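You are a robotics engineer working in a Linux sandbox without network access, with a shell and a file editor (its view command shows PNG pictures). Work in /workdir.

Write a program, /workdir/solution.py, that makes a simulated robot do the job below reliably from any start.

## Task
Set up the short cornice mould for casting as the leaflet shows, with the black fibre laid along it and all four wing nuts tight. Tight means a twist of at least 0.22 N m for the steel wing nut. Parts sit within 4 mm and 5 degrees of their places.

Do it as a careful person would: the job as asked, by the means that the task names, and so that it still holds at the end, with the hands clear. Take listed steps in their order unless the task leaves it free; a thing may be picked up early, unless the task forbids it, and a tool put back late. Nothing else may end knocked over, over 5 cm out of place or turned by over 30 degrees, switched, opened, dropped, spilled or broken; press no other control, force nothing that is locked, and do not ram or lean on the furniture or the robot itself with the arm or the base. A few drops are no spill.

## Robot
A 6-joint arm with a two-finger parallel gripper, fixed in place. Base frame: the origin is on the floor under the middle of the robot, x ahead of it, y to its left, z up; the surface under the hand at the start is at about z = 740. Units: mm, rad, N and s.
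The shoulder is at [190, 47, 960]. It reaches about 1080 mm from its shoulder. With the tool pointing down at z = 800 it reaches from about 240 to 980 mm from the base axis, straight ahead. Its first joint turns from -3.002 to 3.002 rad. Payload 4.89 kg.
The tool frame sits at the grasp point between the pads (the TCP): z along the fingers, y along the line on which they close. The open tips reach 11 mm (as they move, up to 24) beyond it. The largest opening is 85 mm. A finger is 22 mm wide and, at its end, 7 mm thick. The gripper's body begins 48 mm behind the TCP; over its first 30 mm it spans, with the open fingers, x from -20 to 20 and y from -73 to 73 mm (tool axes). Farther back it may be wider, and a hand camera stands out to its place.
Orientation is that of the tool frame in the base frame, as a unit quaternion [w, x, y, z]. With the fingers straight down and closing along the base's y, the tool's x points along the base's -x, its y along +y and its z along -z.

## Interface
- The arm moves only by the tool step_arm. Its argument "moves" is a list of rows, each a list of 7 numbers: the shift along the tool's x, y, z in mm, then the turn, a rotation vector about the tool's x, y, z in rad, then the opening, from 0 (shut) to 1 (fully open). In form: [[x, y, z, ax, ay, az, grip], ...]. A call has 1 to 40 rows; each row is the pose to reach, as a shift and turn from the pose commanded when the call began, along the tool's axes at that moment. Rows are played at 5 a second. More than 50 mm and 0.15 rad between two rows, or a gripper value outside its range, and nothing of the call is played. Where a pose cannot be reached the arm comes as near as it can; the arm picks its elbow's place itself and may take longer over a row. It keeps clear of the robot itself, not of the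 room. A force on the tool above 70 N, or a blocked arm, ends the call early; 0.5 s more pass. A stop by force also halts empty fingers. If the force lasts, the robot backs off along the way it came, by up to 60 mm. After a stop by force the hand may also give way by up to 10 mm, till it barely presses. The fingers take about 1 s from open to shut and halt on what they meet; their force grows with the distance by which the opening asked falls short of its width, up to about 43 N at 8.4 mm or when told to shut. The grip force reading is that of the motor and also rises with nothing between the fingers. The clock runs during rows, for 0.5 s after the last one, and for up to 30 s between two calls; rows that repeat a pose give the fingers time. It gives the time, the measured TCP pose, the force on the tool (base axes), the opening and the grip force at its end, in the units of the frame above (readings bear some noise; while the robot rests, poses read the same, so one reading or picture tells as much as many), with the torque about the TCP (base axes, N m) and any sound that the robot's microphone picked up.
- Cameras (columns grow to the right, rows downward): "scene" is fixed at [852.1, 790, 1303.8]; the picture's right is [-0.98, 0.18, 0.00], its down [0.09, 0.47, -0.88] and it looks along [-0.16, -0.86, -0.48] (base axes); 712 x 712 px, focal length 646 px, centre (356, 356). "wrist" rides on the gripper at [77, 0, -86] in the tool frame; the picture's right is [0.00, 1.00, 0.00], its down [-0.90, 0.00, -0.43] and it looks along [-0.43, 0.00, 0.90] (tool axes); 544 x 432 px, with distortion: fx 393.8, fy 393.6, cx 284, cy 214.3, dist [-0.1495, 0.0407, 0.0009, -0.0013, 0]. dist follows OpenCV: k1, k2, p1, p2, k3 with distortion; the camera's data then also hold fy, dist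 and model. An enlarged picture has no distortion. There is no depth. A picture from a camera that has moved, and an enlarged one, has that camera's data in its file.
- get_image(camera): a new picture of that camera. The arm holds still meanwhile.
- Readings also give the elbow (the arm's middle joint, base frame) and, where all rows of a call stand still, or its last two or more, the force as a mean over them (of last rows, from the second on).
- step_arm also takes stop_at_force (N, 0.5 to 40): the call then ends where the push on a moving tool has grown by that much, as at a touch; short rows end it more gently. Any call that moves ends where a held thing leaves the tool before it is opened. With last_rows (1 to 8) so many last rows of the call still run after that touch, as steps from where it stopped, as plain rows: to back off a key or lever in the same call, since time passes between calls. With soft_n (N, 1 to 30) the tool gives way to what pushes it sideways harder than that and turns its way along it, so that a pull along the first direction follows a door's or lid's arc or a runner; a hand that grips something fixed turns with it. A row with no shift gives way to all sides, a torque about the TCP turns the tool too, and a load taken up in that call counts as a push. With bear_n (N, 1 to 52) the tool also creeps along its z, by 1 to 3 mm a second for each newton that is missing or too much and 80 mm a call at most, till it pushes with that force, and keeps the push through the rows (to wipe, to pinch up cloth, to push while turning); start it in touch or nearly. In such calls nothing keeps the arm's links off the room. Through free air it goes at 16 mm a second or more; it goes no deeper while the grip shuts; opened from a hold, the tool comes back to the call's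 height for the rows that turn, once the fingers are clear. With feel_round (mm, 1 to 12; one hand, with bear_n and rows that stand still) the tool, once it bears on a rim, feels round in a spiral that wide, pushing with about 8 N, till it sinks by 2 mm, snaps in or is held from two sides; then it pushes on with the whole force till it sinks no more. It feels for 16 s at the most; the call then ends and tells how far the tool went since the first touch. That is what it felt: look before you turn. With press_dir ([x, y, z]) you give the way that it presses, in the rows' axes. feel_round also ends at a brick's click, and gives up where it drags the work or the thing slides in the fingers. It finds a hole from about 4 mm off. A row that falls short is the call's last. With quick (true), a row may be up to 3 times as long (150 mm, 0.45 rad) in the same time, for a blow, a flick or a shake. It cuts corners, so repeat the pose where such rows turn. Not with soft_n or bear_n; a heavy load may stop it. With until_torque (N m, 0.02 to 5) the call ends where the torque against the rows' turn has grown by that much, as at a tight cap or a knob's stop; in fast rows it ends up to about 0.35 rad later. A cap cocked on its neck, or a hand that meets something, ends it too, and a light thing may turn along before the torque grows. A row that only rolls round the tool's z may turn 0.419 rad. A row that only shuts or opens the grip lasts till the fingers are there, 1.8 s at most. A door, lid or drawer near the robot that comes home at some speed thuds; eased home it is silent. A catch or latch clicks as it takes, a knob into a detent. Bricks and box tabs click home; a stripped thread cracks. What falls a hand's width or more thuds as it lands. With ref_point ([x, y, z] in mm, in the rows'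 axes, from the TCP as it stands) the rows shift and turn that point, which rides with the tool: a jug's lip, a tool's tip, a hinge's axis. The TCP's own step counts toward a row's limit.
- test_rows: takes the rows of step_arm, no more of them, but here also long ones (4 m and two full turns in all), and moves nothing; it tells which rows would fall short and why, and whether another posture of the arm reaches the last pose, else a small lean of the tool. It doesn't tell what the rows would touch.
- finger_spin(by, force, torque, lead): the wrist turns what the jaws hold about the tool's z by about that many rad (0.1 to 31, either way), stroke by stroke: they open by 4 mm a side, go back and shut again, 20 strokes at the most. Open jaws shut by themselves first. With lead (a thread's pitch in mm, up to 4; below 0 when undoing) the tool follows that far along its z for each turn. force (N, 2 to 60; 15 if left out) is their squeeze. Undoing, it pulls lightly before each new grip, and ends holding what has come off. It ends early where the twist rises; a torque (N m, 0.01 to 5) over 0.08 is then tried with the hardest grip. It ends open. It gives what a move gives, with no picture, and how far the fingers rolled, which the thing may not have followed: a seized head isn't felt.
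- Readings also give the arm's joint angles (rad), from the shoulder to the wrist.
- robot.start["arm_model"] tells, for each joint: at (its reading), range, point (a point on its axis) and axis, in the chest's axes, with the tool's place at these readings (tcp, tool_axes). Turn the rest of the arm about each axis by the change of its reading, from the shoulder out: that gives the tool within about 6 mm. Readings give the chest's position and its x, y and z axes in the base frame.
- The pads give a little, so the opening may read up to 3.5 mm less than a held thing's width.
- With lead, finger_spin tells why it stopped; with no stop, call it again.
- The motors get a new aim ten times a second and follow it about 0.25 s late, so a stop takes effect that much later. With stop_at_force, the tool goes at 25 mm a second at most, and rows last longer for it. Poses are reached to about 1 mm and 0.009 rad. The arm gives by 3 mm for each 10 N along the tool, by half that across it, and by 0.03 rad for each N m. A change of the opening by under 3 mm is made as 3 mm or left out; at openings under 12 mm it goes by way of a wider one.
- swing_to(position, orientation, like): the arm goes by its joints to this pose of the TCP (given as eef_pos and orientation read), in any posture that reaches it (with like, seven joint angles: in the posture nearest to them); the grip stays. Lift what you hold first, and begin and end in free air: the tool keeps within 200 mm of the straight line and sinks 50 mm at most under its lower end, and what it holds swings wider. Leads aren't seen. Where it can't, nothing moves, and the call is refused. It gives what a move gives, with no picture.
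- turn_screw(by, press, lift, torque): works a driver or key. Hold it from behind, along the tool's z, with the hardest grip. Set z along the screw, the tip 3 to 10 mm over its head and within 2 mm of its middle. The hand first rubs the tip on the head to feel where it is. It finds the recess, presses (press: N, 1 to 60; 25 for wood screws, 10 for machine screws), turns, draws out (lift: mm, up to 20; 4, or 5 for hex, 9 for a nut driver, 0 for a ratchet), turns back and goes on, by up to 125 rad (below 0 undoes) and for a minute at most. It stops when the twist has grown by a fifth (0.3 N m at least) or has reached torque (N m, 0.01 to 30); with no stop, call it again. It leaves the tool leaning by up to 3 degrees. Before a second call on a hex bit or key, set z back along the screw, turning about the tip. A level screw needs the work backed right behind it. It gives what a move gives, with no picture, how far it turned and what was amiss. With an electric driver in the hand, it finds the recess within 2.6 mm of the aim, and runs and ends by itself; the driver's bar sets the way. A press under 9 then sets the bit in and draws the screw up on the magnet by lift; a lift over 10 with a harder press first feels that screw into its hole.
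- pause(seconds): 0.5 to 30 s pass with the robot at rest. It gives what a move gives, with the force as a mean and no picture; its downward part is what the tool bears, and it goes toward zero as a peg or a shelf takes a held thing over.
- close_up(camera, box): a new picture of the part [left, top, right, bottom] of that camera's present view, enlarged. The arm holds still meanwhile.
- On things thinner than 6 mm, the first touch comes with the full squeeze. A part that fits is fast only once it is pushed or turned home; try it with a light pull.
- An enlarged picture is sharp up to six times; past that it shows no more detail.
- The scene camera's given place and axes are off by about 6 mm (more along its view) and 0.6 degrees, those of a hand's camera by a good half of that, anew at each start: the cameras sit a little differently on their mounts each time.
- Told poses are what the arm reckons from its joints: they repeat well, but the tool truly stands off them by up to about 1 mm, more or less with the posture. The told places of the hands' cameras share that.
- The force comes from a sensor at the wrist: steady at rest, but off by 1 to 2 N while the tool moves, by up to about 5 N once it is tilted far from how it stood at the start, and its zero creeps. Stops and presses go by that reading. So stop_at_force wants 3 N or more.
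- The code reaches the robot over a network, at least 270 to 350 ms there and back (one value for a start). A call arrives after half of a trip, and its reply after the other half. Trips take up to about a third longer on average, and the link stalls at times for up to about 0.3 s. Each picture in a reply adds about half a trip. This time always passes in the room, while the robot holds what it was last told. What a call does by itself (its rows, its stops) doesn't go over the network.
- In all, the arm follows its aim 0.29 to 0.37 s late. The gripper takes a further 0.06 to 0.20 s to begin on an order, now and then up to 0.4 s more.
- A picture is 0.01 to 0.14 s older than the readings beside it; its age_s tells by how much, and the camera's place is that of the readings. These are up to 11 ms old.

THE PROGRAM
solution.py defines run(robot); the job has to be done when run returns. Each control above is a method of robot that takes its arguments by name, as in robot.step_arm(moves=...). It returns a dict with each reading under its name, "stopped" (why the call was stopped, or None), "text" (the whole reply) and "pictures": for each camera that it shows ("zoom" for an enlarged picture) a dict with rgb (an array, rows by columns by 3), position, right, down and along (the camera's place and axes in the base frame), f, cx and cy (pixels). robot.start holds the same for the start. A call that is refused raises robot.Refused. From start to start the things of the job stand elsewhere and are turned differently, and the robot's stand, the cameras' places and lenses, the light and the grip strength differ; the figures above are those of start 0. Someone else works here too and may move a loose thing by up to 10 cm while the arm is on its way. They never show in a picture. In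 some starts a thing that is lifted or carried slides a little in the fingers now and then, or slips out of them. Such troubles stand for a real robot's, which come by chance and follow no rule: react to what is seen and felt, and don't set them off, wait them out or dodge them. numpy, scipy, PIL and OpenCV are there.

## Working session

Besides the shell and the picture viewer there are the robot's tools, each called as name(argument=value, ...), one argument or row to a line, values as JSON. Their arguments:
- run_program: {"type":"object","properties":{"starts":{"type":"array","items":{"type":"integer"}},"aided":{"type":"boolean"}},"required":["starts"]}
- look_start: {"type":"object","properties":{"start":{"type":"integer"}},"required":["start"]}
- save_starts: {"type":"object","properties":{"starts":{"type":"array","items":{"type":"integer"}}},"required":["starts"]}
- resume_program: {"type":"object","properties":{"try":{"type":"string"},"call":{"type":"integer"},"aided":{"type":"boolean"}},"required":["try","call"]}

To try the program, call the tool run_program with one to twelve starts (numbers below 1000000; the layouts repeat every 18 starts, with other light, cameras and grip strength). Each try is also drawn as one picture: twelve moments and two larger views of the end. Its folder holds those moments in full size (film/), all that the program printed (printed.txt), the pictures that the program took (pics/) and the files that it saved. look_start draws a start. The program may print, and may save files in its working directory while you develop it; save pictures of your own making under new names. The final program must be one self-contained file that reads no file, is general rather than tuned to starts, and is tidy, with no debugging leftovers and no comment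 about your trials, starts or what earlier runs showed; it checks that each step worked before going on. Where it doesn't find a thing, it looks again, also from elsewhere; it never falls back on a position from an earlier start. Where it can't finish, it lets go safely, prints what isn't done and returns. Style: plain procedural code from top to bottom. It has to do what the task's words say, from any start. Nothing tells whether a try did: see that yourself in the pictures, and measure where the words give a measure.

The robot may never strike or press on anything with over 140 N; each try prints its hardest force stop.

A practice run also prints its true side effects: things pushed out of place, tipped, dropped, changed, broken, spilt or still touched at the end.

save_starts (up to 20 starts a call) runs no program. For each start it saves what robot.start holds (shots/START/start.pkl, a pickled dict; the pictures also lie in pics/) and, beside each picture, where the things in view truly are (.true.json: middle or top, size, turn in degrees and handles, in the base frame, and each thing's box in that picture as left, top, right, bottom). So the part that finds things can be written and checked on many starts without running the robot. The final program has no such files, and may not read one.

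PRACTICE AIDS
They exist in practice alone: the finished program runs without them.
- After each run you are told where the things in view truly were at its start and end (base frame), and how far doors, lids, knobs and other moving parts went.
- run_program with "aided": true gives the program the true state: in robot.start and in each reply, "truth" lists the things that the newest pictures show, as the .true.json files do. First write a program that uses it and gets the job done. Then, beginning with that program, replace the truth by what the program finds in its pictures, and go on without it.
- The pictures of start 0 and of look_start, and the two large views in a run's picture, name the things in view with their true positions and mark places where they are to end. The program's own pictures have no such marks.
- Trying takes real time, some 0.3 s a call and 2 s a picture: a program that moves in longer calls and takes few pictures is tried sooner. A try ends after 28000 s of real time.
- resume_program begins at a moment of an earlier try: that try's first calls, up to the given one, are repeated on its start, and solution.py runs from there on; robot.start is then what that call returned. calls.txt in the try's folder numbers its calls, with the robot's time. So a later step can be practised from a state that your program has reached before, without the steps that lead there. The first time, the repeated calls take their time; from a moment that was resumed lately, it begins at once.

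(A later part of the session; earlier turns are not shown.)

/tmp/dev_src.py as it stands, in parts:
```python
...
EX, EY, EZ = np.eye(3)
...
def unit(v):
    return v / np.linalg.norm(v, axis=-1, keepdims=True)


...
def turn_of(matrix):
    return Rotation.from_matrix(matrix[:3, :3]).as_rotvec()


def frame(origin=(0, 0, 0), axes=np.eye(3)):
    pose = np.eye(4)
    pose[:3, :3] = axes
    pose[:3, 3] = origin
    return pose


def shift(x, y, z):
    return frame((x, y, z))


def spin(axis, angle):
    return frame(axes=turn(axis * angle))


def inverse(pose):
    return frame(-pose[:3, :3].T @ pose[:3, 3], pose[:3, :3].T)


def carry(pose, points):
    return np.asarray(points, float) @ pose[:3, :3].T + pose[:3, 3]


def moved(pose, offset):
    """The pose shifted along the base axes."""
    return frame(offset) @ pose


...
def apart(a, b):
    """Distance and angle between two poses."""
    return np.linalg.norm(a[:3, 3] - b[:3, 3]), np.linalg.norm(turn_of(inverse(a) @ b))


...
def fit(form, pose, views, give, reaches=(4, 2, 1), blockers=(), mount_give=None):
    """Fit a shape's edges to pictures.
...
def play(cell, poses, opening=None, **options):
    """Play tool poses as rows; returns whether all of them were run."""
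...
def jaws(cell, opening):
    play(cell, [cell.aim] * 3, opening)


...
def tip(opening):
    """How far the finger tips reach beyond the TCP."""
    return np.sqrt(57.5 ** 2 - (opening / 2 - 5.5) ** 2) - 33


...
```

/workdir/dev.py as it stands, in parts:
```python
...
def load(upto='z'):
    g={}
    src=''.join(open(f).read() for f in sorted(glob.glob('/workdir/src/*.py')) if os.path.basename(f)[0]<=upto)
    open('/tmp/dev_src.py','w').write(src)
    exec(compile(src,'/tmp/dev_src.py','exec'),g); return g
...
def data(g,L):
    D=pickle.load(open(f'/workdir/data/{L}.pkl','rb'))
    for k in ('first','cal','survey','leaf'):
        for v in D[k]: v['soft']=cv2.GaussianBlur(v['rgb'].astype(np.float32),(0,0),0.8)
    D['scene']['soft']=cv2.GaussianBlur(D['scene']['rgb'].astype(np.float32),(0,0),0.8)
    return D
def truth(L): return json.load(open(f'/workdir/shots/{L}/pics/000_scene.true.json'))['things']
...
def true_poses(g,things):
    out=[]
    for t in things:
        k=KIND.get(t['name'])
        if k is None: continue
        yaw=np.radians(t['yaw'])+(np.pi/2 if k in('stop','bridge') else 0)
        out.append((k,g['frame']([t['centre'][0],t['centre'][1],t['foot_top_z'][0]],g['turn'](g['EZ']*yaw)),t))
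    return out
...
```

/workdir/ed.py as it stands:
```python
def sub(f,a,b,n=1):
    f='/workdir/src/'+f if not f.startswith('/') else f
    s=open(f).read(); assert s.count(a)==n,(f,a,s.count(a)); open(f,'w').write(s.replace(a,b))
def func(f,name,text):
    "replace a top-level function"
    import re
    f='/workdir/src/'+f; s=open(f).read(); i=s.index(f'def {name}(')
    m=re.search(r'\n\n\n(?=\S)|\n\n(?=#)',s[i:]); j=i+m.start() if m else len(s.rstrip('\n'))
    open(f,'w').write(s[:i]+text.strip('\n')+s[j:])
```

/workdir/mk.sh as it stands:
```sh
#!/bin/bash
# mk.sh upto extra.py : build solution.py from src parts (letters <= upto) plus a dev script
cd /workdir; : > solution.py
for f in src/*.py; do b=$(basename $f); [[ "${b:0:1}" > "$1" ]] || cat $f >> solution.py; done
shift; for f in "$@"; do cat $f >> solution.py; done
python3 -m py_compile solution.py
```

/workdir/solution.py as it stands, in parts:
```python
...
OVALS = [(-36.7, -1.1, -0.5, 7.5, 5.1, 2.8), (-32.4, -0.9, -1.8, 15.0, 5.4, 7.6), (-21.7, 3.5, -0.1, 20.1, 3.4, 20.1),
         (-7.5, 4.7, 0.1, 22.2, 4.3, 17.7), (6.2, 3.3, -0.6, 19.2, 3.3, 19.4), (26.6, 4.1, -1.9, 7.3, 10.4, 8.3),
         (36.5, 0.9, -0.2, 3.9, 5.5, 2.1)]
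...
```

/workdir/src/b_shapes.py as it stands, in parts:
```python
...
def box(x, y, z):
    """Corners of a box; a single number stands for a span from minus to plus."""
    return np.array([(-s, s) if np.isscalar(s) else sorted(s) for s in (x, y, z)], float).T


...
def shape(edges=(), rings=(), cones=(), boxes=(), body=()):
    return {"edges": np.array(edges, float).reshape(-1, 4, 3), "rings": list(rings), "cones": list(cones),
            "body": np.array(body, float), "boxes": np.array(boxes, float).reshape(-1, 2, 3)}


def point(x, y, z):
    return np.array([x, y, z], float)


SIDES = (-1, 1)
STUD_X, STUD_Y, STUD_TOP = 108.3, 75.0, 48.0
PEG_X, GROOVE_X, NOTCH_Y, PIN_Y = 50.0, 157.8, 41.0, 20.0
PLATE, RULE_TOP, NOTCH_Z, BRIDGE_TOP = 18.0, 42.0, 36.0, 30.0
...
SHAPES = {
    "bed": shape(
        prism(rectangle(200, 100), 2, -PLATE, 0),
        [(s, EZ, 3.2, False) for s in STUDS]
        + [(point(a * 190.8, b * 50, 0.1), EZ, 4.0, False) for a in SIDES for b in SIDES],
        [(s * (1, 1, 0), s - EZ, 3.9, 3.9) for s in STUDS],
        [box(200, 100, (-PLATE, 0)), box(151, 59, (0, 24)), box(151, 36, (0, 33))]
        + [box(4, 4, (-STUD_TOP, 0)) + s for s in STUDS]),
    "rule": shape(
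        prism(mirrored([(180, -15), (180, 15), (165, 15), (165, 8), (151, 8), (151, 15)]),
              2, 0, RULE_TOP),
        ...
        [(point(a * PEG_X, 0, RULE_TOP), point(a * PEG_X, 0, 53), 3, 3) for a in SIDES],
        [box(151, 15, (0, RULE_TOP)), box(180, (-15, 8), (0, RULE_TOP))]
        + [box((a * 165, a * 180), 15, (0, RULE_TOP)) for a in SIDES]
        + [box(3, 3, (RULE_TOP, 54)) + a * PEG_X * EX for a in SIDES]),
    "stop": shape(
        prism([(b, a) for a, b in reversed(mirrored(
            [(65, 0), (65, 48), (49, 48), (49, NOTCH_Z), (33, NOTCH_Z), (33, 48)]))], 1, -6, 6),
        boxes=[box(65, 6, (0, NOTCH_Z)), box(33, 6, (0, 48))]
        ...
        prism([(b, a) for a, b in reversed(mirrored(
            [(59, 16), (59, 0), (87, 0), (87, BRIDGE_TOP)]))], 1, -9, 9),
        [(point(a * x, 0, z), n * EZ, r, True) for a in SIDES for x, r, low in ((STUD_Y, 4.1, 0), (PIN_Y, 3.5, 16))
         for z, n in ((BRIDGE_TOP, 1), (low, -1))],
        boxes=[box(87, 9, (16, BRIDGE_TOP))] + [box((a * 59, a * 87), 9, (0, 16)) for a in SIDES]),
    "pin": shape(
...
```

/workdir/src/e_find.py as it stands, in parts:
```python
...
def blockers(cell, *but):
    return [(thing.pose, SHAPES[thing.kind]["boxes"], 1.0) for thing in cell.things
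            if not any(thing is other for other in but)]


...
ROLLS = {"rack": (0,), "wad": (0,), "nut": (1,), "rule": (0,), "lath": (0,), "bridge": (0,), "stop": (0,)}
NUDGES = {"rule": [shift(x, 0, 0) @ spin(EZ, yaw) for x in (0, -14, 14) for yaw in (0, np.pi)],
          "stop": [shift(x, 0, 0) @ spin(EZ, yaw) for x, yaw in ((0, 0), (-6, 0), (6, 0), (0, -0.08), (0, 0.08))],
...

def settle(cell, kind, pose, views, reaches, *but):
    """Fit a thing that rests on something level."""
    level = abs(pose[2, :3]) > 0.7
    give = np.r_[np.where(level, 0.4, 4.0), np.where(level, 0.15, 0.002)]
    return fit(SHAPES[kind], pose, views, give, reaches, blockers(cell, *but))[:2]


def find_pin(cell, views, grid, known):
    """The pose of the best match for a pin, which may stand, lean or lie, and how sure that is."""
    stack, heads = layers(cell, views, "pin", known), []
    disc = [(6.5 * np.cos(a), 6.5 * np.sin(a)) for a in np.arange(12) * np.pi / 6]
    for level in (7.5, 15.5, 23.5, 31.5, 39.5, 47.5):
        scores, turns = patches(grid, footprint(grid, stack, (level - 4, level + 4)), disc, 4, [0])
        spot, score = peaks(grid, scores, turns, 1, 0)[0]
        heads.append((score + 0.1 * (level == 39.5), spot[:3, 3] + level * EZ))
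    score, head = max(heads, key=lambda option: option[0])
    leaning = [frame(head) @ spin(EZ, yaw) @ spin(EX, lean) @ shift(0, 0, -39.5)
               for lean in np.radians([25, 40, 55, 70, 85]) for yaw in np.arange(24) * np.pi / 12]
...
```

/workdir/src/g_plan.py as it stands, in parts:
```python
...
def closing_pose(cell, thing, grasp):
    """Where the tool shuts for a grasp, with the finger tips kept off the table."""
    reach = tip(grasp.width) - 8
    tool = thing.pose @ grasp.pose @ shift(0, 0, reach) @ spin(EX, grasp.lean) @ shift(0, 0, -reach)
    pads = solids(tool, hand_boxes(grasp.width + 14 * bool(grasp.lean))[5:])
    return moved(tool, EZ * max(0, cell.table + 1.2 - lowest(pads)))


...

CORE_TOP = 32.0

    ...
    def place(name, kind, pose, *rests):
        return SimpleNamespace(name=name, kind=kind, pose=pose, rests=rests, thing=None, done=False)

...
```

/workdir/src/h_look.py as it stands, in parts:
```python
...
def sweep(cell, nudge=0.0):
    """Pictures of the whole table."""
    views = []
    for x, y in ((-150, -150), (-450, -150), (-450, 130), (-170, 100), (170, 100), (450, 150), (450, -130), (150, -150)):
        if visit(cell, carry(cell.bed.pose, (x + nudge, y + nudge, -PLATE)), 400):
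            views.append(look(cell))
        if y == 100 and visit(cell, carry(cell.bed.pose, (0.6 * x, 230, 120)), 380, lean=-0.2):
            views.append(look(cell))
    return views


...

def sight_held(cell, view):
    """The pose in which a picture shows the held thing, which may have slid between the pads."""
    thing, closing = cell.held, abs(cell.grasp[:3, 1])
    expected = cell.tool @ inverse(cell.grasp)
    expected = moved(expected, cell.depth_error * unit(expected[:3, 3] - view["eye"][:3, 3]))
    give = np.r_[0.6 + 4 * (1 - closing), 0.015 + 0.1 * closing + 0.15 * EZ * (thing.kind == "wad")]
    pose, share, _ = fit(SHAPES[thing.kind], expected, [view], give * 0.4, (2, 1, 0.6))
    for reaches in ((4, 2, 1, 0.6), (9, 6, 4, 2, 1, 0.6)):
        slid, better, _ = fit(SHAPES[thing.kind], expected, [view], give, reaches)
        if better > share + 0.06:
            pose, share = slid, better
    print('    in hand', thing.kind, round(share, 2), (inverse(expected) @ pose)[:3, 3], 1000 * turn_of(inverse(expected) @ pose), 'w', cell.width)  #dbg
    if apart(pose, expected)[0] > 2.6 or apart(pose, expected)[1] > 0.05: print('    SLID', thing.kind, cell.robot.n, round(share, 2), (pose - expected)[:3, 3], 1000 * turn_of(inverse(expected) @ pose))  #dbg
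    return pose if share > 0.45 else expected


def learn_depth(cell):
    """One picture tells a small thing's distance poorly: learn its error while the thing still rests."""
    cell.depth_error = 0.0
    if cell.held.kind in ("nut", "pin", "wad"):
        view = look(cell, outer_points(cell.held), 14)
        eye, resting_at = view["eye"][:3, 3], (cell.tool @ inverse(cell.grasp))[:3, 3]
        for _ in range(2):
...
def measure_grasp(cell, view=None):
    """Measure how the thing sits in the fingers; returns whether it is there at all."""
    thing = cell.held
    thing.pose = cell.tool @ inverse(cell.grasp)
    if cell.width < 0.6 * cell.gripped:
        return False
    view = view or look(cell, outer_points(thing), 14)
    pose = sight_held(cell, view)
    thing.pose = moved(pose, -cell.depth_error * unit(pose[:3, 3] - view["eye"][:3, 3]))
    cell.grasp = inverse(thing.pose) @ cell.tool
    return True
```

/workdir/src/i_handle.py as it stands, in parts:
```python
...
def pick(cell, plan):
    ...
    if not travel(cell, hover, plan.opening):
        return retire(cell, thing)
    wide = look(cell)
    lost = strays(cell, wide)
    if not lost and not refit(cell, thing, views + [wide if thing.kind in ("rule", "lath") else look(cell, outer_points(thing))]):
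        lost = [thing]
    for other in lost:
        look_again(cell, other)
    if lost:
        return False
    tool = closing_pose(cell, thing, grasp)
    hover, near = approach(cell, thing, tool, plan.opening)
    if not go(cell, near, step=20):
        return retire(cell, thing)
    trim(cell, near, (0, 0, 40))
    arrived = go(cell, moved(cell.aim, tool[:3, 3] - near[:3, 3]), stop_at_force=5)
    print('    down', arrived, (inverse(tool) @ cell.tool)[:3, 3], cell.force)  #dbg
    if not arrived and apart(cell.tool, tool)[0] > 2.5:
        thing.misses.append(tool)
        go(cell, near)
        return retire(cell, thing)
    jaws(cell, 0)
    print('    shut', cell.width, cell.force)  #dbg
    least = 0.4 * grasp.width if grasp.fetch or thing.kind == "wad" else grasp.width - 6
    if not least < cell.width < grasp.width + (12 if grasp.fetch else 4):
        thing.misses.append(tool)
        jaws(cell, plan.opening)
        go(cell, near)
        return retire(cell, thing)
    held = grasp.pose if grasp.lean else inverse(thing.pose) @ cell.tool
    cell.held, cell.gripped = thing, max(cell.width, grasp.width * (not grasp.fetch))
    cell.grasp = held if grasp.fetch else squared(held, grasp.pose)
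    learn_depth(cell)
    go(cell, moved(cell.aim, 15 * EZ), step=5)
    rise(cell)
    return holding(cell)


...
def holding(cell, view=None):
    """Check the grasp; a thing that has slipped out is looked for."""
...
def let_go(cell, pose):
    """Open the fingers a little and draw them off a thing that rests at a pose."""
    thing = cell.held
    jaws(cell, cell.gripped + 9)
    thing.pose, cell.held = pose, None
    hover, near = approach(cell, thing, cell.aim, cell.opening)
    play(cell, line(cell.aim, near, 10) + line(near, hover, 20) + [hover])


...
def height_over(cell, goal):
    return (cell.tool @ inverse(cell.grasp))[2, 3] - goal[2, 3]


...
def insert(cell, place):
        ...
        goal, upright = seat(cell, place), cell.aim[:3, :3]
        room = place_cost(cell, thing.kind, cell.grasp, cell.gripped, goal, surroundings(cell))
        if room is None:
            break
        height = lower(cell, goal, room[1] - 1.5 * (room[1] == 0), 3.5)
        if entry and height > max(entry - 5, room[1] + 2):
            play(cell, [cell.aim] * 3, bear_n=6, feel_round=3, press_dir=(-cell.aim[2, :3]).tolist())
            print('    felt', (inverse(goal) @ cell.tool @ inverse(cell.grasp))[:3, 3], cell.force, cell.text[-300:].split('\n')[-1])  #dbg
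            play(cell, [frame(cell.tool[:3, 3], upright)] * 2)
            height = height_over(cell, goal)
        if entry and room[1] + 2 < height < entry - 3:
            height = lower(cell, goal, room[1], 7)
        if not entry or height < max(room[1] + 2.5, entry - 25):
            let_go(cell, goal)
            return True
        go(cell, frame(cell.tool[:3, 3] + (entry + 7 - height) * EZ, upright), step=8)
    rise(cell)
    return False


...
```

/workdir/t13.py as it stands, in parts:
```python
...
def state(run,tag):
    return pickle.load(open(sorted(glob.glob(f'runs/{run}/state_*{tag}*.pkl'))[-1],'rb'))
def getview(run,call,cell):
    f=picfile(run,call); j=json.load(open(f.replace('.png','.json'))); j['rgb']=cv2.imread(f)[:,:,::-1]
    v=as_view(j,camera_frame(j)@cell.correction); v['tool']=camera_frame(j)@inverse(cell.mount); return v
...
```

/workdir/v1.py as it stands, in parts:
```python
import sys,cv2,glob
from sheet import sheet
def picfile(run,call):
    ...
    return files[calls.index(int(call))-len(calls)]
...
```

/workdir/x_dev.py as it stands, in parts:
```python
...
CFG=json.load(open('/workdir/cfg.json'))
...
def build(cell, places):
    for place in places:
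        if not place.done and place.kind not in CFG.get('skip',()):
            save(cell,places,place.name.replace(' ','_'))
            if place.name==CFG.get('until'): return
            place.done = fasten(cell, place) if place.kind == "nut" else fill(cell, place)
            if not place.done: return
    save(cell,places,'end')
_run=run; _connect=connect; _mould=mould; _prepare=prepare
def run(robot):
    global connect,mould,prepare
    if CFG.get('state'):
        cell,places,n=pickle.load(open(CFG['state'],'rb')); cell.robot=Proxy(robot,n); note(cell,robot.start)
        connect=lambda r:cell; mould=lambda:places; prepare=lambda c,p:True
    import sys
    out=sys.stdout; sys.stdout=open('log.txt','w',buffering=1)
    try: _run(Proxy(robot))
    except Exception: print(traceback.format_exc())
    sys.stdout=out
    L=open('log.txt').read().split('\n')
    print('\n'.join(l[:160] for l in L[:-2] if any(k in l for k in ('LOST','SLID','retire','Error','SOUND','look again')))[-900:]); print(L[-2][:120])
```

```bash
cd /workdir; python3 - <<'E'
from ed import *
sub('b_shapes.py',"50.0, 157.8, 41.0, 20.0","50.0, 157.1, 41.1, 20.0")
sub('b_shapes.py',"(165, 15), (165, 8), (151, 8), (151, 15)]","(164, 15), (164, 8), (150.3, 8), (150.3, 15)]")
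sub('b_shapes.py',"[box(151, 15, (0, RULE_TOP)), box(180, (-15, 8), (0, RULE_TOP))]\n        + [box((a * 165, a * 180)","[box(150.3, 15, (0, RULE_TOP)), box(180, (-15, 8), (0, RULE_TOP))]\n        + [box((a * 164, a * 180)")
sub('b_shapes.py',"box(151, 59, (0, 24)), box(151, 36, (0, 33))","box(150, 59, (0, 24)), box(150, 36, (0, 32))")
sub('b_shapes.py',"(49, 48), (49, NOTCH_Z), (33, NOTCH_Z), (33, 48)]","(49.3, 48), (49.3, NOTCH_Z), (32.9, NOTCH_Z), (32.9, 48)]")
sub('b_shapes.py',"[(59, 16), (59, 0), (87, 0)","[(60, 16), (60, 0), (87, 0)")
sub('b_shapes.py',"((STUD_Y, 4.1, 0), (PIN_Y, 3.5, 16))","((STUD_Y, 3.8, 0), (PIN_Y, 3.2, 16))")
sub('b_shapes.py',"box((a * 59, a * 87)","box((a * 60, a * 87)")
sub('b_shapes.py','''    "stop": shape(''','''    "grooves": shape(
        [(point(a * x, y, RULE_TOP), point(a * u, v, RULE_TOP), EZ, EZ) for a in SIDES
         for x, y, u, v in ((150.3, 14, 150.3, 9), (151.3, 8, 163, 8), (164, 9, 164, 14))]),
    "stop": shape(''')
sub('g_plan.py',"CORE_TOP = 32.0","CORE_TOP = 31.5")
sub('e_find.py','''NUDGES = {"rule": [shift(x, 0, 0) @ spin(EZ, yaw) for x in (0, -14, 14) for yaw in (0, np.pi)],''','''NUDGES = {"rule": [shift(x, 0, 0) for x in (0, -14, 14)],''')
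func('e_find.py','settle','''
def settle(cell, kind, pose, views, reaches, *but):
    """Fit a thing that rests on something level."""
    level = abs(pose[2, :3]) > 0.7
    give = np.r_[np.where(level, 0.4, 4.0), np.where(level, 0.15, 0.002)]
    pose, share, _ = fit(SHAPES[kind], pose, views, give, reaches, blockers(cell, *but))
    return grooved(cell, pose, views, *but) if kind == "rule" else pose, share


def grooved(cell, pose, views, *but):
    """A side rule's pose, turned round if its grooves show on the other side."""
    turned = pose @ spin(EZ, np.pi)
    shares = [fit(SHAPES["grooves"], side, views, (0.7, 0.4, 0, 0, 0, 0), (1.5, 1), blockers(cell, *but))[1]
              for side in (pose, turned)]
    print('    grooves', np.round(shares, 2).tolist())  #dbg
    return turned if shares[1] > shares[0] + 0.05 else pose
''')
sub('i_handle.py','''    if lost:
        return False
    tool = closing_pose(cell, thing, grasp)
''','''    if lost or apart(planned, thing.pose)[1] > 0.3:
        return False
    tool = closing_pose(cell, thing, grasp)
''')
sub('i_handle.py',"    views = []\n    if thing.kind == \"pin\"","    planned, views = thing.pose, []\n    if thing.kind == \"pin\"")
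sub('i_handle.py',"    jaws(cell, 0)\n    print('    shut'","    jaws(cell, grasp.width - 7 if thing.kind == \"wad\" and not grasp.fetch else 0)\n    print('    shut'")
sub('i_handle.py','''least = 0.4 * grasp.width if grasp.fetch or thing.kind == "wad" else grasp.width - 6''','''least = 0.4 * grasp.width if grasp.fetch else grasp.width - 6''')
sub('i_handle.py',"cell.held, cell.gripped = thing, max(cell.width, grasp.width * (not grasp.fetch))","cell.held, cell.gripped = thing, cell.width")
sub('i_handle.py',"jaws(cell, cell.gripped + 9)","jaws(cell, cell.gripped + (13 if thing.kind == \"wad\" else 9))")
sub('h_look.py',"if cell.width < 0.6 * cell.gripped:","if cell.width < max(0.6 * cell.gripped, cell.opening + 0.8):")
func('h_look.py','sight_held','''
def sight_held(cell, view):
    """The pose in which a picture shows the held thing, which may have slid or swung between the pads."""
    thing, closing = cell.held, abs(cell.grasp[:3, 1])
    form = SHAPES[thing.kind]
    if thing.kind == "wad" and closing[1] > 0.9:
        form = dict(form, body=form["body"] * (1, min(1, (cell.width + 2.5) / 42), 1))
    expected = cell.tool @ inverse(cell.grasp)
    expected = moved(expected, cell.depth_error * unit(expected[:3, 3] - view["eye"][:3, 3]))
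    give = np.r_[0.6 + 4 * (1 - closing), 0.015 + 0.1 * closing + 0.15 * EZ * (thing.kind == "wad")]
    pose, share, _ = fit(form, expected, [view], give * 0.4, (2, 1, 0.6))
    pads = cell.tool @ shift(0, 0, tip(cell.width) - 10)
    for swing, reach in ((0, 4), (0, 9), (-0.12, 6), (0.12, 6), (-0.25, 6), (0.25, 6), (-0.4, 6), (0.4, 6)):
        if share < 0.85:
            start = pads @ spin(EY, swing) @ inverse(pads) @ expected
            slid, better, _ = fit(form, start, [view], give, (reach, reach * 0.6, 2, 1, 0.6))
            if better > share + 0.07:
                pose, share = slid, better
    print('    in hand', thing.kind, round(share, 2), (inverse(expected) @ pose)[:3, 3], 1000 * turn_of(inverse(expected) @ pose), 'w', cell.width)  #dbg
    if apart(pose, expected)[0] > 2.6 or apart(pose, expected)[1] > 0.05: print('    SLID', thing.kind, cell.robot.n, round(share, 2), (pose - expected)[:3, 3], 1000 * turn_of(inverse(expected) @ pose))  #dbg
    return pose if share > 0.45 else expected
''')
sub('i_handle.py','''            play(cell, [frame(cell.tool[:3, 3], upright)] * 2)
            height = height_over(cell, goal)
''','''            play(cell, [frame(cell.tool[:3, 3], upright)] * 2)
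            if not holding(cell):
                return False
            height = max(carry(thing.pose, [x * EX for _, x in place.rests] + [0 * EX])[:, 2]) - goal[2, 3]
''')
E
cat > t15.py <<'E'
from dev import *
g=load('k'); globals().update({k:v for k,v in g.items() if not k.startswith('__')})
cell=SimpleNamespace(things=[])
g['print']=lambda *a:print(*a[1:],end=' ')
for L in range(18):
    D=data(g,L)
    for k,pose,t in true_poses(g,truth(L)):
        if k=='rule':
            pose[2,3]=D['bed'][2,3]-18
            p,s=settle(cell,k,pose@spin(EZ,np.pi),D['survey'],(6,3,2))
    print()
E
python3 t15.py
```

```text
[1.0, 0.25] [1.0, 0.39] 
[1.0, 0.24] [1.0, 0.4] 
[1.0, 0.25] [1.0, 0.38] 
[1.0, 0.19] [1.0, 0.3] 
[1.0, 0.25] [1.0, 0.35] 
[1.0, 0.33] [1.0, 0.44] 
[1.0, 0.25] [1.0, 0.34] 
[1.0, 0.25] [1.0, 0.33] 
[1.0, 0.31] [1.0, 0.45] 
[1.0, 0.29] [1.0, 0.42] 
[1.0, 0.42] [1.0, 0.38] 
[1.0, 0.32] [1.0, 0.4] 
[1.0, 0.25] [1.0, 0.42] 
[1.0, 0.21] [1.0, 0.48] 
[1.0, 0.23] [1.0, 0.32] 
[1.0, 0.19] [1.0, 0.44] 
[1.0, 0.29] [1.0, 0.34] 
[1.0, 0.31] [1.0, 0.38] 
```

```bash
cd /workdir; python3 - <<'E'
from ed import *
sub('/workdir/x_dev.py',"            if not place.done: return\n","            if not place.done: print('FAILED',place.name)\n            if not place.done and place.kind=='rule': return\n")
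sub('/workdir/x_dev.py',"if not place.done and place.kind not in CFG.get('skip',()):","if not place.done and place.kind not in CFG.get('skip',()) and all(u.done for u,_ in place.rests):")
sub('/workdir/x_dev.py',"('LOST','SLID','retire','Error','SOUND','look again')))[-900:]","('LOST','retire','Error','SOUND','FAILED')))[-600:]")
E
echo '{}' > cfg.json; ./mk.sh z x_dev.py
```

```text
(no output)
```

run_program(
  starts=[2,3,4,5,7,8],
)

```text
start 2: the program ran to its end; ended at 1747 s after 989 calls; force stops 0; side effects: none; picture: runs/029_start2/film.png
truly, at the start (base frame, mm): green side rule middle [570.0, -85.0, 767.0], turned 49.0 degrees; red end stop middle [854.0, 186.0, 764.0], turned -44.0 degrees; pine lath middle [522.0, -382.0, 750.0], turned -42.0 degrees; blue bridge middle [925.0, -245.0, 755.0], turned 149.0 degrees; green side rule middle [632.0, -138.0, 767.0], turned -133.0 degrees; red end stop middle [814.0, 35.0, 764.0], turned 6.0 degrees; pine lath middle [479.0, -414.0, 750.0], turned -48.0 degrees; blue bridge middle [1079.0, -60.0, 755.0], turned 120.0 degrees; fibre wad middle [890.0, 125.0, 749.0], turned 18.0 degrees; fibre wad middle [1025.0, 91.0, 749.0], turned -157.0 degrees; fibre wad middle [973.0, 4.0, 749.0], turned -8.0 degrees; brass pin middle [299.0, -340.0, 763.0], turned -143.0 degrees; brass pin middle [696.0, -574.0, 763.0], turned 178.0 degrees; brass pin middle [455.0, -447.0, 763.0], turned 19.0 degrees; brass pin middle [474.0, -612.0, 763.0], turned -85.0 degrees; steel wing nut middle [396.0, -428.0, 748.0], turned 169.0 degrees
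truly, at the end (base frame, mm): green side rule middle [683.0, -189.0, 785.0], turned 45.0 degrees; red end stop middle [846.0, -130.0, 782.0], turned 46.0 degrees; pine lath middle [766.0, -269.0, 804.0], turned 45.0 degrees; blue bridge middle [699.0, -276.0, 815.0], turned 45.0 degrees; green side rule middle [789.0, -293.0, 785.0], turned -135.0 degrees; red end stop middle [625.0, -352.0, 782.0], turned 46.0 degrees; pine lath middle [707.0, -212.0, 804.0], turned 45.0 degrees; blue bridge middle [770.0, -205.0, 815.0], turned 45.0 degrees; fibre wad middle [737.0, -240.0, 799.0], turned -136.0 degrees; fibre wad middle [666.0, -310.0, 799.0], turned -134.0 degrees; fibre wad middle [807.0, -169.0, 799.0], turned -134.0 degrees; brass pin middle [784.0, -219.0, 820.0], turned 106.0 degrees; brass pin middle [713.0, -290.0, 820.0], turned 120.0 degrees; brass pin middle [684.0, -262.0, 820.0], turned 60.0 degrees; brass pin middle [757.0, -190.0, 820.0], turned -127.0 degrees; steel wing nut middle [759.0, -111.0, 809.0], turned -8.0 degrees
    LOST nut 21.6 stopped in row 4: the held thing left the tool; the commanded pose is now the measured one [ 409.7 -175.7   74.1]
    retire None
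    retire None
    retire None
    retire None
    retire None
    retire None
FAILED near right wing nut
Not done: near right wing nut

start 3: the program ran to its end; ended at 1876 s after 1053 calls; force stops 0; side effects: none; picture: runs/029_start3/film.png
truly, at the start (base frame, mm): green side rule middle [511.0, 241.0, 767.0], turned 90.0 degrees; red end stop middle [574.0, 463.0, 764.0], turned -101.0 degrees; pine lath middle [685.0, -45.0, 750.0], turned 0.0 degrees; blue bridge middle [824.0, 455.0, 755.0], turned -81.0 degrees; green side rule middle [569.0, 213.0, 767.0], turned -90.0 degrees; red end stop middle [562.0, 536.0, 764.0], turned 73.0 degrees; pine lath middle [779.0, -98.0, 750.0], turned 5.0 degrees; blue bridge middle [763.0, 502.0, 755.0], turned -90.0 degrees; fibre wad middle [605.0, 685.0, 749.0], turned -141.0 degrees; fibre wad middle [811.0, 606.0, 749.0], turned 53.0 degrees; fibre wad middle [712.0, 617.0, 749.0], turned 62.0 degrees; brass pin middle [556.0, -128.0, 763.0], turned 0.0 degrees; brass pin middle [708.0, -235.0, 763.0], turned 179.0 degrees; brass pin middle [900.0, 185.0, 763.0], turned 81.0 degrees; brass pin middle [668.0, -314.0, 763.0], turned -130.0 degrees; steel wing nut middle [619.0, -201.0, 748.0], turned -121.0 degrees
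truly, at the end (base frame, mm): green side rule middle [666.0, 199.0, 785.0], turned 90.0 degrees; red end stop middle [739.0, 42.0, 782.0], turned -90.0 degrees; pine lath middle [699.0, 200.0, 804.0], turned 89.0 degrees; blue bridge middle [739.0, 150.0, 815.0], turned -89.0 degrees; green side rule middle [814.0, 200.0, 785.0], turned -90.0 degrees; red end stop middle [742.0, 356.0, 782.0], turned -90.0 degrees; pine lath middle [781.0, 200.0, 804.0], turned -91.0 degrees; blue bridge middle [739.0, 250.0, 815.0], turned 90.0 degrees; fibre wad middle [740.0, 300.0, 799.0], turned -91.0 degrees; fibre wad middle [740.0, 98.0, 799.0], turned -89.0 degrees; fibre wad middle [740.0, 201.0, 799.0], turned -89.0 degrees; brass pin middle [719.0, 251.0, 820.0], turned 80.0 degrees; brass pin middle [718.0, 150.0, 820.0], turned -85.0 degrees; brass pin middle [759.0, 250.0, 820.0], turned 76.0 degrees; brass pin middle [759.0, 150.0, 820.0], turned -35.0 degrees; steel wing nut middle [666.0, 308.0, 809.0], turned -159.0 degrees
    retire None
FAILED near right wing nut
    retire None
Not done: near right wing nut

start 4: the program ran to its end; ended at 2328 s after 1298 calls; force stops 0; side effects: none; picture: runs/029_start4/film.png
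truly, at the start (base frame, mm): green side rule middle [531.0, -63.0, 767.0], turned 46.0 degrees; red end stop middle [768.0, 52.0, 764.0], turned -179.0 degrees; pine lath middle [453.0, -375.0, 750.0], turned -45.0 degrees; blue bridge middle [868.0, -75.0, 755.0], turned -131.0 degrees; green side rule middle [552.0, -167.0, 767.0], turned -135.0 degrees; red end stop middle [825.0, -97.0, 764.0], turned -141.0 degrees; pine lath middle [396.0, -397.0, 750.0], turned -45.0 degrees; blue bridge middle [919.0, -29.0, 755.0], turned -136.0 degrees; fibre wad middle [934.0, 97.0, 749.0], turned -78.0 degrees; fibre wad middle [733.0, 161.0, 749.0], turned 74.0 degrees; fibre wad middle [1068.0, -38.0, 749.0], turned 91.0 degrees; brass pin middle [414.0, -475.0, 763.0], turned -154.0 degrees; brass pin middle [615.0, -624.0, 763.0], turned 73.0 degrees; brass pin middle [562.0, -669.0, 763.0], turned -156.0 degrees; brass pin middle [256.0, -453.0, 763.0], turned -9.0 degrees; steel wing nut middle [683.0, -483.0, 748.0], turned 73.0 degrees
truly, at the end (base frame, mm): green side rule middle [717.0, -293.0, 785.0], turned -135.0 degrees; red end stop middle [776.0, -130.0, 782.0], turned -135.0 degrees; pine lath middle [634.0, -213.0, 804.0], turned -135.0 degrees; blue bridge middle [848.0, -96.0, 749.0], turned 55.0 degrees; green side rule middle [612.0, -187.0, 785.0], turned 45.0 degrees; red end stop middle [555.0, -352.0, 782.0], turned -135.0 degrees; pine lath middle [693.0, -270.0, 804.0], turned -135.0 degrees; blue bridge middle [699.0, -204.0, 815.0], turned 45.0 degrees; fibre wad middle [735.0, -170.0, 799.0], turned -134.0 degrees; fibre wad middle [664.0, -241.0, 799.0], turned -134.0 degrees; fibre wad middle [595.0, -310.0, 799.0], turned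 -136.0 degrees; brass pin middle [414.0, -475.0, 763.0], turned -154.0 degrees; brass pin middle [712.0, -219.0, 820.0], turned 56.0 degrees; brass pin middle [562.0, -669.0, 763.0], turned -156.0 degrees; brass pin middle [684.0, -190.0, 820.0], turned 62.0 degrees; steel wing nut middle [380.0, -666.0, 746.0], turned -104.0 degrees
eft wing nut
    retire None
FAILED near right wing nut
    LOST wad 32.7 stopped in row 3: the held thing left the tool; the commanded pose is now the measured one [-332.1 -233.9   28.1]
    LOST wad 32.7 None [-332.1 -233.6   67.5]
    retire None
    LOST wad 32.3 None [-319.8 -209.8   67.5]
    retire None
    LOST wad 33.3 None [-399.3 -165.5   67. ]
    LOST wad 32.7 None [-399.3 -165.1   66.9]
    SOUND 1056 heard: thud
    LOST bridge 0.0 stopped in row 4: the held thing left the tool; the commanded pose is now the measured one [-143.    42.9  112.7]
    retire None
FAILED right bridge
Not done: near left wing nut, near right wing nut, right bridge, far right pin, near right pin

start 5: the program ran to its end; ended at 1906 s after 1044 calls; force stops 0; side effects: none; picture: runs/029_start5/film.png
truly, at the start (base frame, mm): green side rule middle [400.0, 480.0, 767.0], turned 136.0 degrees; red end stop middle [536.0, 867.0, 764.0], turned -120.0 degrees; pine lath middle [699.0, 417.0, 750.0], turned 49.0 degrees; blue bridge middle [398.0, 822.0, 755.0], turned -45.0 degrees; green side rule middle [471.0, 492.0, 767.0], turned -48.0 degrees; red end stop middle [293.0, 716.0, 764.0], turned -173.0 degrees; pine lath middle [728.0, 382.0, 750.0], turned 45.0 degrees; blue bridge middle [399.0, 903.0, 755.0], turned -42.0 degrees; fibre wad middle [177.0, 779.0, 749.0], turned -2.0 degrees; fibre wad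 middle [106.0, 892.0, 749.0], turned -118.0 degrees; fibre wad middle [289.0, 922.0, 749.0], turned 2.0 degrees; brass pin middle [545.0, 333.0, 763.0], turned -38.0 degrees; brass pin middle [755.0, 298.0, 763.0], turned 170.0 degrees; brass pin middle [787.0, 259.0, 763.0], turned 35.0 degrees; brass pin middle [721.0, 624.0, 763.0], turned -171.0 degrees; steel wing nut middle [756.0, 242.0, 748.0], turned -42.0 degrees
truly, at the end (base frame, mm): green side rule middle [611.0, 682.0, 785.0], turned -45.0 degrees; red end stop middle [670.0, 518.0, 782.0], turned 135.0 degrees; pine lath middle [530.0, 601.0, 804.0], turned -45.0 degrees; blue bridge middle [522.0, 664.0, 815.0], turned 135.0 degrees; green side rule middle [505.0, 577.0, 785.0], turned 135.0 degrees; red end stop middle [448.0, 742.0, 782.0], turned -45.0 degrees; pine lath middle [589.0, 657.0, 804.0], turned -45.0 degrees; blue bridge middle [593.0, 594.0, 815.0], turned -45.0 degrees; fibre wad middle [487.0, 700.0, 799.0], turned -44.0 degrees; fibre wad middle [558.0, 630.0, 799.0], turned -46.0 degrees; fibre wad middle [630.0, 558.0, 799.0], turned -46.0 degrees; brass pin middle [508.0, 649.0, 820.0], turned 122.0 degrees; brass pin middle [606.0, 608.0, 820.0], turned 132.0 degrees; brass pin middle [536.0, 678.0, 820.0], turned 174.0 degrees; brass pin middle [578.0, 580.0, 820.0], turned 172.0 degrees; steel wing nut middle [535.0, 758.0, 809.0], turned 59.0 degrees
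    SOUND 422 heard: thud
    LOST nut 0.0 stopped in row 9: the held thing left the tool; the commanded pose is now the measured one [521.3 -81.3  96.4]
FAILED near left wing nut
FAILED near right wing nut
Not done: near left wing nut, near right wing nut

start 7: the program ran to its end; ended at 1811 s after 991 calls; force stops 0; side effects: none; picture: runs/029_start7/film.png
truly, at the start (base frame, mm): green side rule middle [589.0, -93.0, 767.0], turned 44.0 degrees; red end stop middle [799.0, 14.0, 764.0], turned -132.0 degrees; pine lath middle [505.0, -367.0, 750.0], turned -49.0 degrees; blue bridge middle [998.0, -154.0, 755.0], turned -139.0 degrees; green side rule middle [621.0, -147.0, 767.0], turned -135.0 degrees; red end stop middle [863.0, 98.0, 764.0], turned 117.0 degrees; pine lath middle [488.0, -410.0, 750.0], turned -45.0 degrees; blue bridge middle [1089.0, -86.0, 755.0], turned 15.0 degrees; fibre wad middle [829.0, 192.0, 749.0], turned 145.0 degrees; fibre wad middle [1030.0, 136.0, 749.0], turned -12.0 degrees; fibre wad middle [983.0, -17.0, 749.0], turned -131.0 degrees; brass pin middle [300.0, -467.0, 763.0], turned 66.0 degrees; brass pin middle [706.0, -549.0, 763.0], turned -176.0 degrees; brass pin middle [575.0, -598.0, 763.0], turned 4.0 degrees; brass pin middle [407.0, -434.0, 763.0], turned 51.0 degrees; steel wing nut middle [318.0, -412.0, 748.0], turned -45.0 degrees
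truly, at the end (base frame, mm): green side rule middle [788.0, -294.0, 785.0], turned -135.0 degrees; red end stop middle [625.0, -351.0, 782.0], turned -135.0 degrees; pine lath middle [705.0, -212.0, 804.0], turned 45.0 degrees; blue bridge middle [771.0, -205.0, 815.0], turned 45.0 degrees; green side rule middle [683.0, -187.0, 785.0], turned 45.0 degrees; red end stop middle [845.0, -128.0, 782.0], turned 44.0 degrees; pine lath middle [764.0, -269.0, 804.0], turned 45.0 degrees; blue bridge middle [701.0, -274.0, 815.0], turned 45.0 degrees; fibre wad middle [805.0, -170.0, 799.0], turned -136.0 degrees; fibre wad middle [664.0, -312.0, 799.0], turned -136.0 degrees; fibre wad middle [736.0, -241.0, 799.0], turned -135.0 degrees; brass pin middle [785.0, -219.0, 820.0], turned 108.0 degrees; brass pin middle [687.0, -260.0, 820.0], turned 110.0 degrees; brass pin middle [715.0, -288.0, 820.0], turned -45.0 degrees; brass pin middle [756.0, -191.0, 820.0], turned 122.0 degrees; steel wing nut middle [712.0, -369.0, 809.0], turned -38.0 degrees
    retire None
FAILED near right wing nut
    retire None
Not done: near right wing nut

start 8: the program ran to its end; ended at 1860 s after 1013 calls; force stops 0; side effects: none; picture: runs/029_start8/film.png
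truly, at the start (base frame, mm): green side rule middle [502.0, -153.0, 767.0], turned 46.0 degrees; red end stop middle [726.0, 21.0, 764.0], turned 124.0 degrees; pine lath middle [430.0, -437.0, 750.0], turned -42.0 degrees; blue bridge middle [801.0, -88.0, 755.0], turned -143.0 degrees; green side rule middle [592.0, -195.0, 767.0], turned -136.0 degrees; red end stop middle [805.0, 192.0, 764.0], turned -46.0 degrees; pine lath middle [417.0, -481.0, 750.0], turned -45.0 degrees; blue bridge middle [861.0, 60.0, 755.0], turned -40.0 degrees; fibre wad middle [856.0, 158.0, 749.0], turned -154.0 degrees; fibre wad middle [1045.0, -167.0, 749.0], turned -108.0 degrees; fibre wad middle [1077.0, -42.0, 749.0], turned -53.0 degrees; brass pin middle [426.0, -552.0, 763.0], turned 9.0 degrees; brass pin middle [505.0, -738.0, 770.0], turned -81.0 degrees; brass pin middle [696.0, -519.0, 763.0], turned 171.0 degrees; brass pin middle [352.0, -564.0, 763.0], turned 62.0 degrees; steel wing nut middle [319.0, -613.0, 748.0], turned 3.0 degrees
truly, at the end (base frame, mm): green side rule middle [717.0, -364.0, 785.0], turned -135.0 degrees; red end stop middle [554.0, -422.0, 782.0], turned -135.0 degrees; pine lath middle [637.0, -282.0, 804.0], turned 45.0 degrees; blue bridge middle [629.0, -346.0, 815.0], turned -135.0 degrees; green side rule middle [612.0, -259.0, 785.0], turned 45.0 degrees; red end stop middle [775.0, -200.0, 782.0], turned -135.0 degrees; pine lath middle [693.0, -341.0, 804.0], turned -135.0 degrees; blue bridge middle [701.0, -275.0, 815.0], turned 45.0 degrees; fibre wad middle [735.0, -241.0, 799.0], turned -137.0 degrees; fibre wad middle [594.0, -382.0, 799.0], turned -136.0 degrees; fibre wad middle [665.0, -313.0, 799.0], turned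 -136.0 degrees; brass pin middle [643.0, -360.0, 820.0], turned 50.0 degrees; brass pin middle [615.0, -332.0, 820.0], turned -36.0 degrees; brass pin middle [687.0, -261.0, 820.0], turned 151.0 degrees; brass pin middle [715.0, -290.0, 820.0], turned 132.0 degrees; steel wing nut middle [794.0, -287.0, 809.0], turned -28.0 degrees
    retire None
    retire None
    retire None
    retire None
The mould is set up.
```

```bash
cd /workdir; cp solution.py keep_029.py
cat > lg.sh <<'E'
#!/bin/bash
# lg.sh run from to : compact log
sed -n "/== $2/,/== ${3:-ZZZ}/p" /workdir/runs/$1/log.txt | sed 's/  *\[pic \([0-9]*\) \]/ #\1/g; s/stopped in row/row/; s/; the commanded.*one//; s/; the commanded.*got//; s/  */ /g' | cut -c1-${4:-150}
E
chmod +x lg.sh; ./lg.sh 029_start3 near_right_wing left_end | grep -v 'in hand' | head -50; echo; ./lg.sh 029_start7 near_right_wing left_end | grep -v 'in hand'| head -40
```

```text
== near_right_wing_nut call 446 t=842 cpu=27
 pick nut cost 4.3 at [150.9 182.3 -10.7] open 46 lean 0.0 G [ 0. 18.6 9.2] [-0. -0.9 0.3]
 #448 presence []
 #449 refit nut 0.97 [-0.5 0.3 -1. ] [-0.1 14.2 -0. ]
 down True [-0.1 0.1 -0.4] [ 0.1 -0.1 1.2]
 shut 40.9 [-0.1 -0.2 2.7]
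 depth error 0.3167257971807942
 set down [3.9 1.1 6.7] [-0.1 0.4 3.9] None
 look again nut
 #469 #471 #473 found nut 0.8 0.78 [521.3 37.8 -11.4] up [0. 1. 0.]
 pick nut cost 1.4 at [521.3 37.8 -11.4] open 61 lean 0.0 G [ 0. 16.2 14.5] [ 0. -1. -0.]
 #475 presence []
 #476 refit nut 0.7 [ 0.1 -0.1 0.2] [ 0. -42.9 0.2]
 down True [-0.7 0.2 -0.2] [ 0.7 -0.1 1.6]
 shut 22.4 [ 1. 1.9 12.3]
 retire None
 look again nut
 #487 #489 #491 found nut 0.41 0.77 [526.3 55. -11.2] up [ 0. 1. -0.]
 #493 #495 #497 #499 #501 #503 #505 #507 #509 #511 found nut 0.56 0.55 [ 408.2 -274.5 -11.5] up [-0. 1. 0.]
 #513 #515 #517 #519 #521 #523 #525 #527 #529 #531 found nut 0.53 0.57 [-502. 374.5 -11.6] up [-0. 1. 0.]
 #533 #535 #537 #539 #541 #543 #545 #547 #549 #551 found nut 0.53 0.59 [-501.8 374.3 -11.6] up [-0. 1. 0.]
 #553 #555 #557 #559 #561 #563 #565 #567 #569 #571 found nut 0.53 0.62 [-503.3 374.9 -11.5] up [-0. 1. 0.]
 #573 #575 #577 #579 #581 #583 #585 #587 #589 #591 found nut 0.53 0.59 [-501.8 374.3 -11.4] up [-0. 1. 0.]
 #593 #595 #597 #599 #601 #603 #605 #607 #609 #611 found nut 0.53 0.59 [-501.5 373.8 -11.4] up [-0. 1. 0.]
FAILED near right wing nut
== left_end_stop call 611 t=1135 cpu=38

== near_right_wing_nut call 429 t=843 cpu=24
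 pick nut cost 4.7 at [197.9 118.5 -11. ] open 61 lean 0.0 G [ 0. 16.2 6. ] [ 0. -1. -0.]
 #431 presence []
 #432 refit nut 0.92 [-0.3 0.4 -0.9] [ -0.3 -29.5 -0.1]
 down True [0.2 0.4 0.7] [-0.3 -0.8 -0.1]
 shut 40.7 [-0.1 -0.9 -0.1]
 depth error -2.619109816015964
 set down [ 6. 1.2 -2.8] [ 0.2 -0.2 -0.1] row 5: the force on the tool changed by as much as was asked
 look again nut
 #451 #453 #455 found nut 0.75 0.77 [479.4 118.7 -10.8] up [-0. 1. 0.]
 pick nut cost 1.3 at [479.4 118.7 -10.8] open 61 lean 0.0 G [ 0. 16.2 14.5] [ 0. -1. -0.]
 #457 presence []
 #458 refit nut 0.72 [ 0.6 0.2 -0.7] [ 0.1 -90.2 -0.5]
 down True [ 0.1 -0.3 0.2] [ 0.6 -0.6 -0.4]
 shut 17.2 [-0.3 -0.5 12. ]
 retire None
 look again nut
 #467 #469 #471 found nut 0.5 0.75 [497.5 115.1 -11.5] up [ 0. 1. -0.]
 #473 #475 #477 #479 #481 #483 #485 #487 #489 #491 found nut 0.53 0.59 [ 351.8 -275.8 -11.5] up [-0. 1. -0.]
 #493 #495 #497 #499 #501 #503 #505 #507 #509 #511 found nut 0.51 0.68 [-502. 374.5 -11.7] up [0. 1. 0.]
 #513 #515 #517 #519 #521 #523 #525 #527 #529 #531 found nut 0.52 0.69 [-502. 374.5 -11.7] up [0. 1. 0.]
 #533 #535 #537 #539 #541 #543 #545 #547 #549 #551 found nut 0.54 0.48 [ 451.4 -275.4 -11.5] up [-0. 1. -0.]
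 #553 #555 #557 #559 #561 #563 #565 #567 #569 #571 found nut 0.52 0.68 [-500.2 373.2 -11.6] up [-0. 1. 0.]
 #573 #575 #577 #579 #581 #583 #585 #587 #589 #591 found nut 0.53 0.64 [-502. 374.6 -11.6] up [-0. 1. 0.]
FAILED near right wing nut
== left_end_stop call 591 t=1121 cpu=35
```

```bash
cd /workdir; for s in 2 3 4 5 7 8; do echo "--- $s"; grep -E 'SLID|LOST|look again|not caught|route short' runs/029_start$s/log.txt | sed 's/  *\[pic \([0-9]*\) \]/ #\1/g; s/stopped in row/row/; s/; the commanded.*one//; s/  */ /g' | cut -c1-110 | uniq -c | head -24; done
```

```text
--- 2
      1  LOST nut 21.6 row 4: the held thing left the tool [ 409.7 -175.7 74.1]
      1  look again nut
      1  SLID nut 344 0.96 [-0.1 0.5 4.8] [454.6 -5.8 5.5]
      1  SLID nut 344 0.96 [ 1.6 -1.3 2.1] [454.9 -6.3 3.6]
      1  SLID nut 347 0.96 [ 1.6 -1.4 1.9] [442.2 -9.6 6. ]
      1  look again nut
      1  SLID nut 491 0.95 [0.2 0.1 5. ] [444. -6.3 2.4]
      1  SLID nut 491 0.95 [ 1.8 -1.6 2.4] [445.5 -6.9 2.7]
      1  SLID nut 494 0.97 [ 1.9 -1.7 2.3] [445.1 -6. -0.6]
      5  look again nut
      1  SLID wad 655 0.93 [-1.9 0.2 2.3] [ 0.9 51.6 -3. ]
      1  SLID wad 669 0.95 [1.4 1.9 3.5] [ 0.5 47.8 -5.3]
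      1  SLID wad 719 0.92 [3.5 0.5 5.8] [ 1.8 -59.5 6.5]
      1  SLID wad 719 0.94 [ 0.5 -0.6 0.8] [ 2.4 -72.6 7.7]
      1  SLID wad 722 0.85 [-1.3 -0.5 -1. ] [ 0.8 -53.1 -0.4]
      1  SLID pin 983 0.73 [ 4.1 -2.7 -0.3] [14.8 73.9 -1. ]
--- 3
      1  SLID nut 218 0.76 [ 0.1 1.6 -0.5] [-94.8 -68.2 53.1]
      2  look again nut
      1  SLID wad 696 0.97 [-0.4 -1.7 2.7] [ 3. 72.2 -10.8]
      1  look again wad
      1  SLID wad 795 0.86 [-0.2 -0.8 1.3] [ 3.2 51.5 -15.9]
      1  SLID wad 798 0.93 [ 0.2 -0.6 0.7] [ 3. 62. -6.7]
      1  SLID wad 815 0.93 [-0.4 -1.3 1.6] [ 3.1 66.9 -3.4]
      1  SLID pin 981 0.94 [-0.5 -1.8 -4.3] [38.6 7.6 -0.1]
--- 4
      1  SLID nut 211 0.98 [ 0.3 -0.2 -0.2] [-65.4 -4.8 -3.9]
      1  look again nut
      1  SLID wad 682 0.29 [-8.9 -8.5 10.7] [ -57.3 -102.3 222.8]
      1  SLID wad 684 0.21 [-0.2 -0.3 5.3] [ -9. 69.9 116.9]
      1  look again wad
      1  LOST wad 32.7 row 3: the held thing left the tool [-332.1 -233.9 28.1]
      1  look again wad
      1  LOST wad 32.7 None [-332.1 -233.6 67.5]
      2  look again wad
      1  LOST wad 32.3 None [-319.8 -209.8 67.5]
      2  look again wad
      1  SLID wad 905 0.83 [-0.3 1.5 2.3] [-72.2 30.4 237.7]
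      1  SLID wad 905 0.88 [-0.3 1.5 2. ] [-55.9 25.5 263.4]
      1  SLID wad 908 0.91 [-0.5 1.1 1.9] [-51.9 2.2 305.1]
      1  look again wad
      1  LOST wad 33.3 None [-399.3 -165.5 67. ]
      1  look again wad
      1  LOST wad 32.7 None [-399.3 -165.1 66.9]
      1  look again wad
      1  LOST bridge 0.0 row 4: the held thing left the tool [-143. 42.9 112.7]
      3  look again bridge
--- 5
      1  SLID nut 97 0.86 [1.5 1.3 2.2] [14.1 3.5 -1.6]
      1  look again nut
      1  SLID nut 333 0.7 [0.4 3.9 5.7] [-34.1 -32.5 11. ]
      1  SLID nut 333 0.71 [-0.2 1.1 0.9] [-84. -19.3 30.3]
      1  SLID nut 336 0.66 [-0.3 0.4 0.4] [-75.8 -5.9 0.3]
      1  SLID nut 338 0.78 [ 5.9 5.5 -0.5] [-592.2 -23.5 -30.6]
      1  look again nut
      1  SLID nut 418 0.77 [-12. 3.4 5.5] [ 9.6 -27.4 97. ]
      1  SLID nut 418 0.81 [-0.6 2.6 -0.1] [ 6.8 -15.8 99.7]
      1  SLID nut 421 0.83 [-0.1 2.5 -0.4] [ 6.9 -13.6 101.9]
      1  LOST nut 0.0 row 9: the held thing left the tool [521.3 -81.3 96.4]
      1  look again nut
      1  SLID wad 656 0.9 [-1.7 0.1 3.5] [ 0.2 56.1 -6.7]
      1  SLID wad 697 0.94 [-0.7 -0.9 1.5] [ 0.3 52.8 0.3]
      1  SLID wad 721 0.9 [ 0.6 0.3 -1. ] [ -4. -22. 81.1]
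      1  SLID wad 721 0.85 [ 0.2 0.3 -1.1] [ -5. -27.1 88.1]
      1  SLID wad 724 0.84 [1. 0.3 0.4] [-4.7 -6.5 78.6]
      1  look again wad
      1  SLID wad 806 0.95 [ 2.4 -0.3 1.6] [-0.1 46.4 -0.6]
      1  SLID wad 831 0.95 [ 1.9 -2.5 2.5] [-1.4 45.4 5.5]
      1  SLID pin 1027 0.71 [3. 0.1 1.8] [ -6.2 -91.4 -0.2]
      1  SLID pin 1027 0.74 [8.9 6.5 3.8] [ 125.2 -214.6 0.5]
--- 7
      1  SLID rule 81 0.91 [-2.1 -1.8 1.6] [ -3.9 -43.9 2.1]
      2  look again nut
      1  look again bridge
      1  SLID bridge 873 0.97 [-0.1 2.6 -1.9] [19.4 32.7 10.8]
--- 8
      1  SLID stop 566 1.0 [-2.1 -1.5 -1.9] [ 0.6 39. 1.1]
      1  SLID stop 593 0.97 [-4.6 -4.7 5. ] [ -3.9 144.1 4.7]
      1  SLID wad 629 0.92 [-2.2 -0.8 3.6] [ 1.5 -28.8 21.6]
      1  look again wad
      1  SLID wad 675 0.98 [2.9 2.3 4.6] [ 0.5 -55.1 2.4]
      1  SLID wad 698 0.9 [-0.6 1.8 1.9] [ 80.7 -12.3 -260.1]
      1  SLID wad 698 0.91 [-0.5 2. 1.8] [ 73.6 -15.2 -261.6]
      1  SLID wad 701 0.84 [-0.1 1.3 1.1] [ 34.8 -35.7 -305.3]
      5  look again wad
      1  SLID wad 812 0.95 [ 1.3 -1.7 3.8] [ 0.5 -39.3 19.8]
      1  SLID pin 997 0.61 [ 0.1 -2.9 -0.3] [-47.6 4.7 1.4]
      1  SLID pin 997 0.64 [ 0.3 -2.8 -0.1] [-42.8 0.8 2.8]
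```

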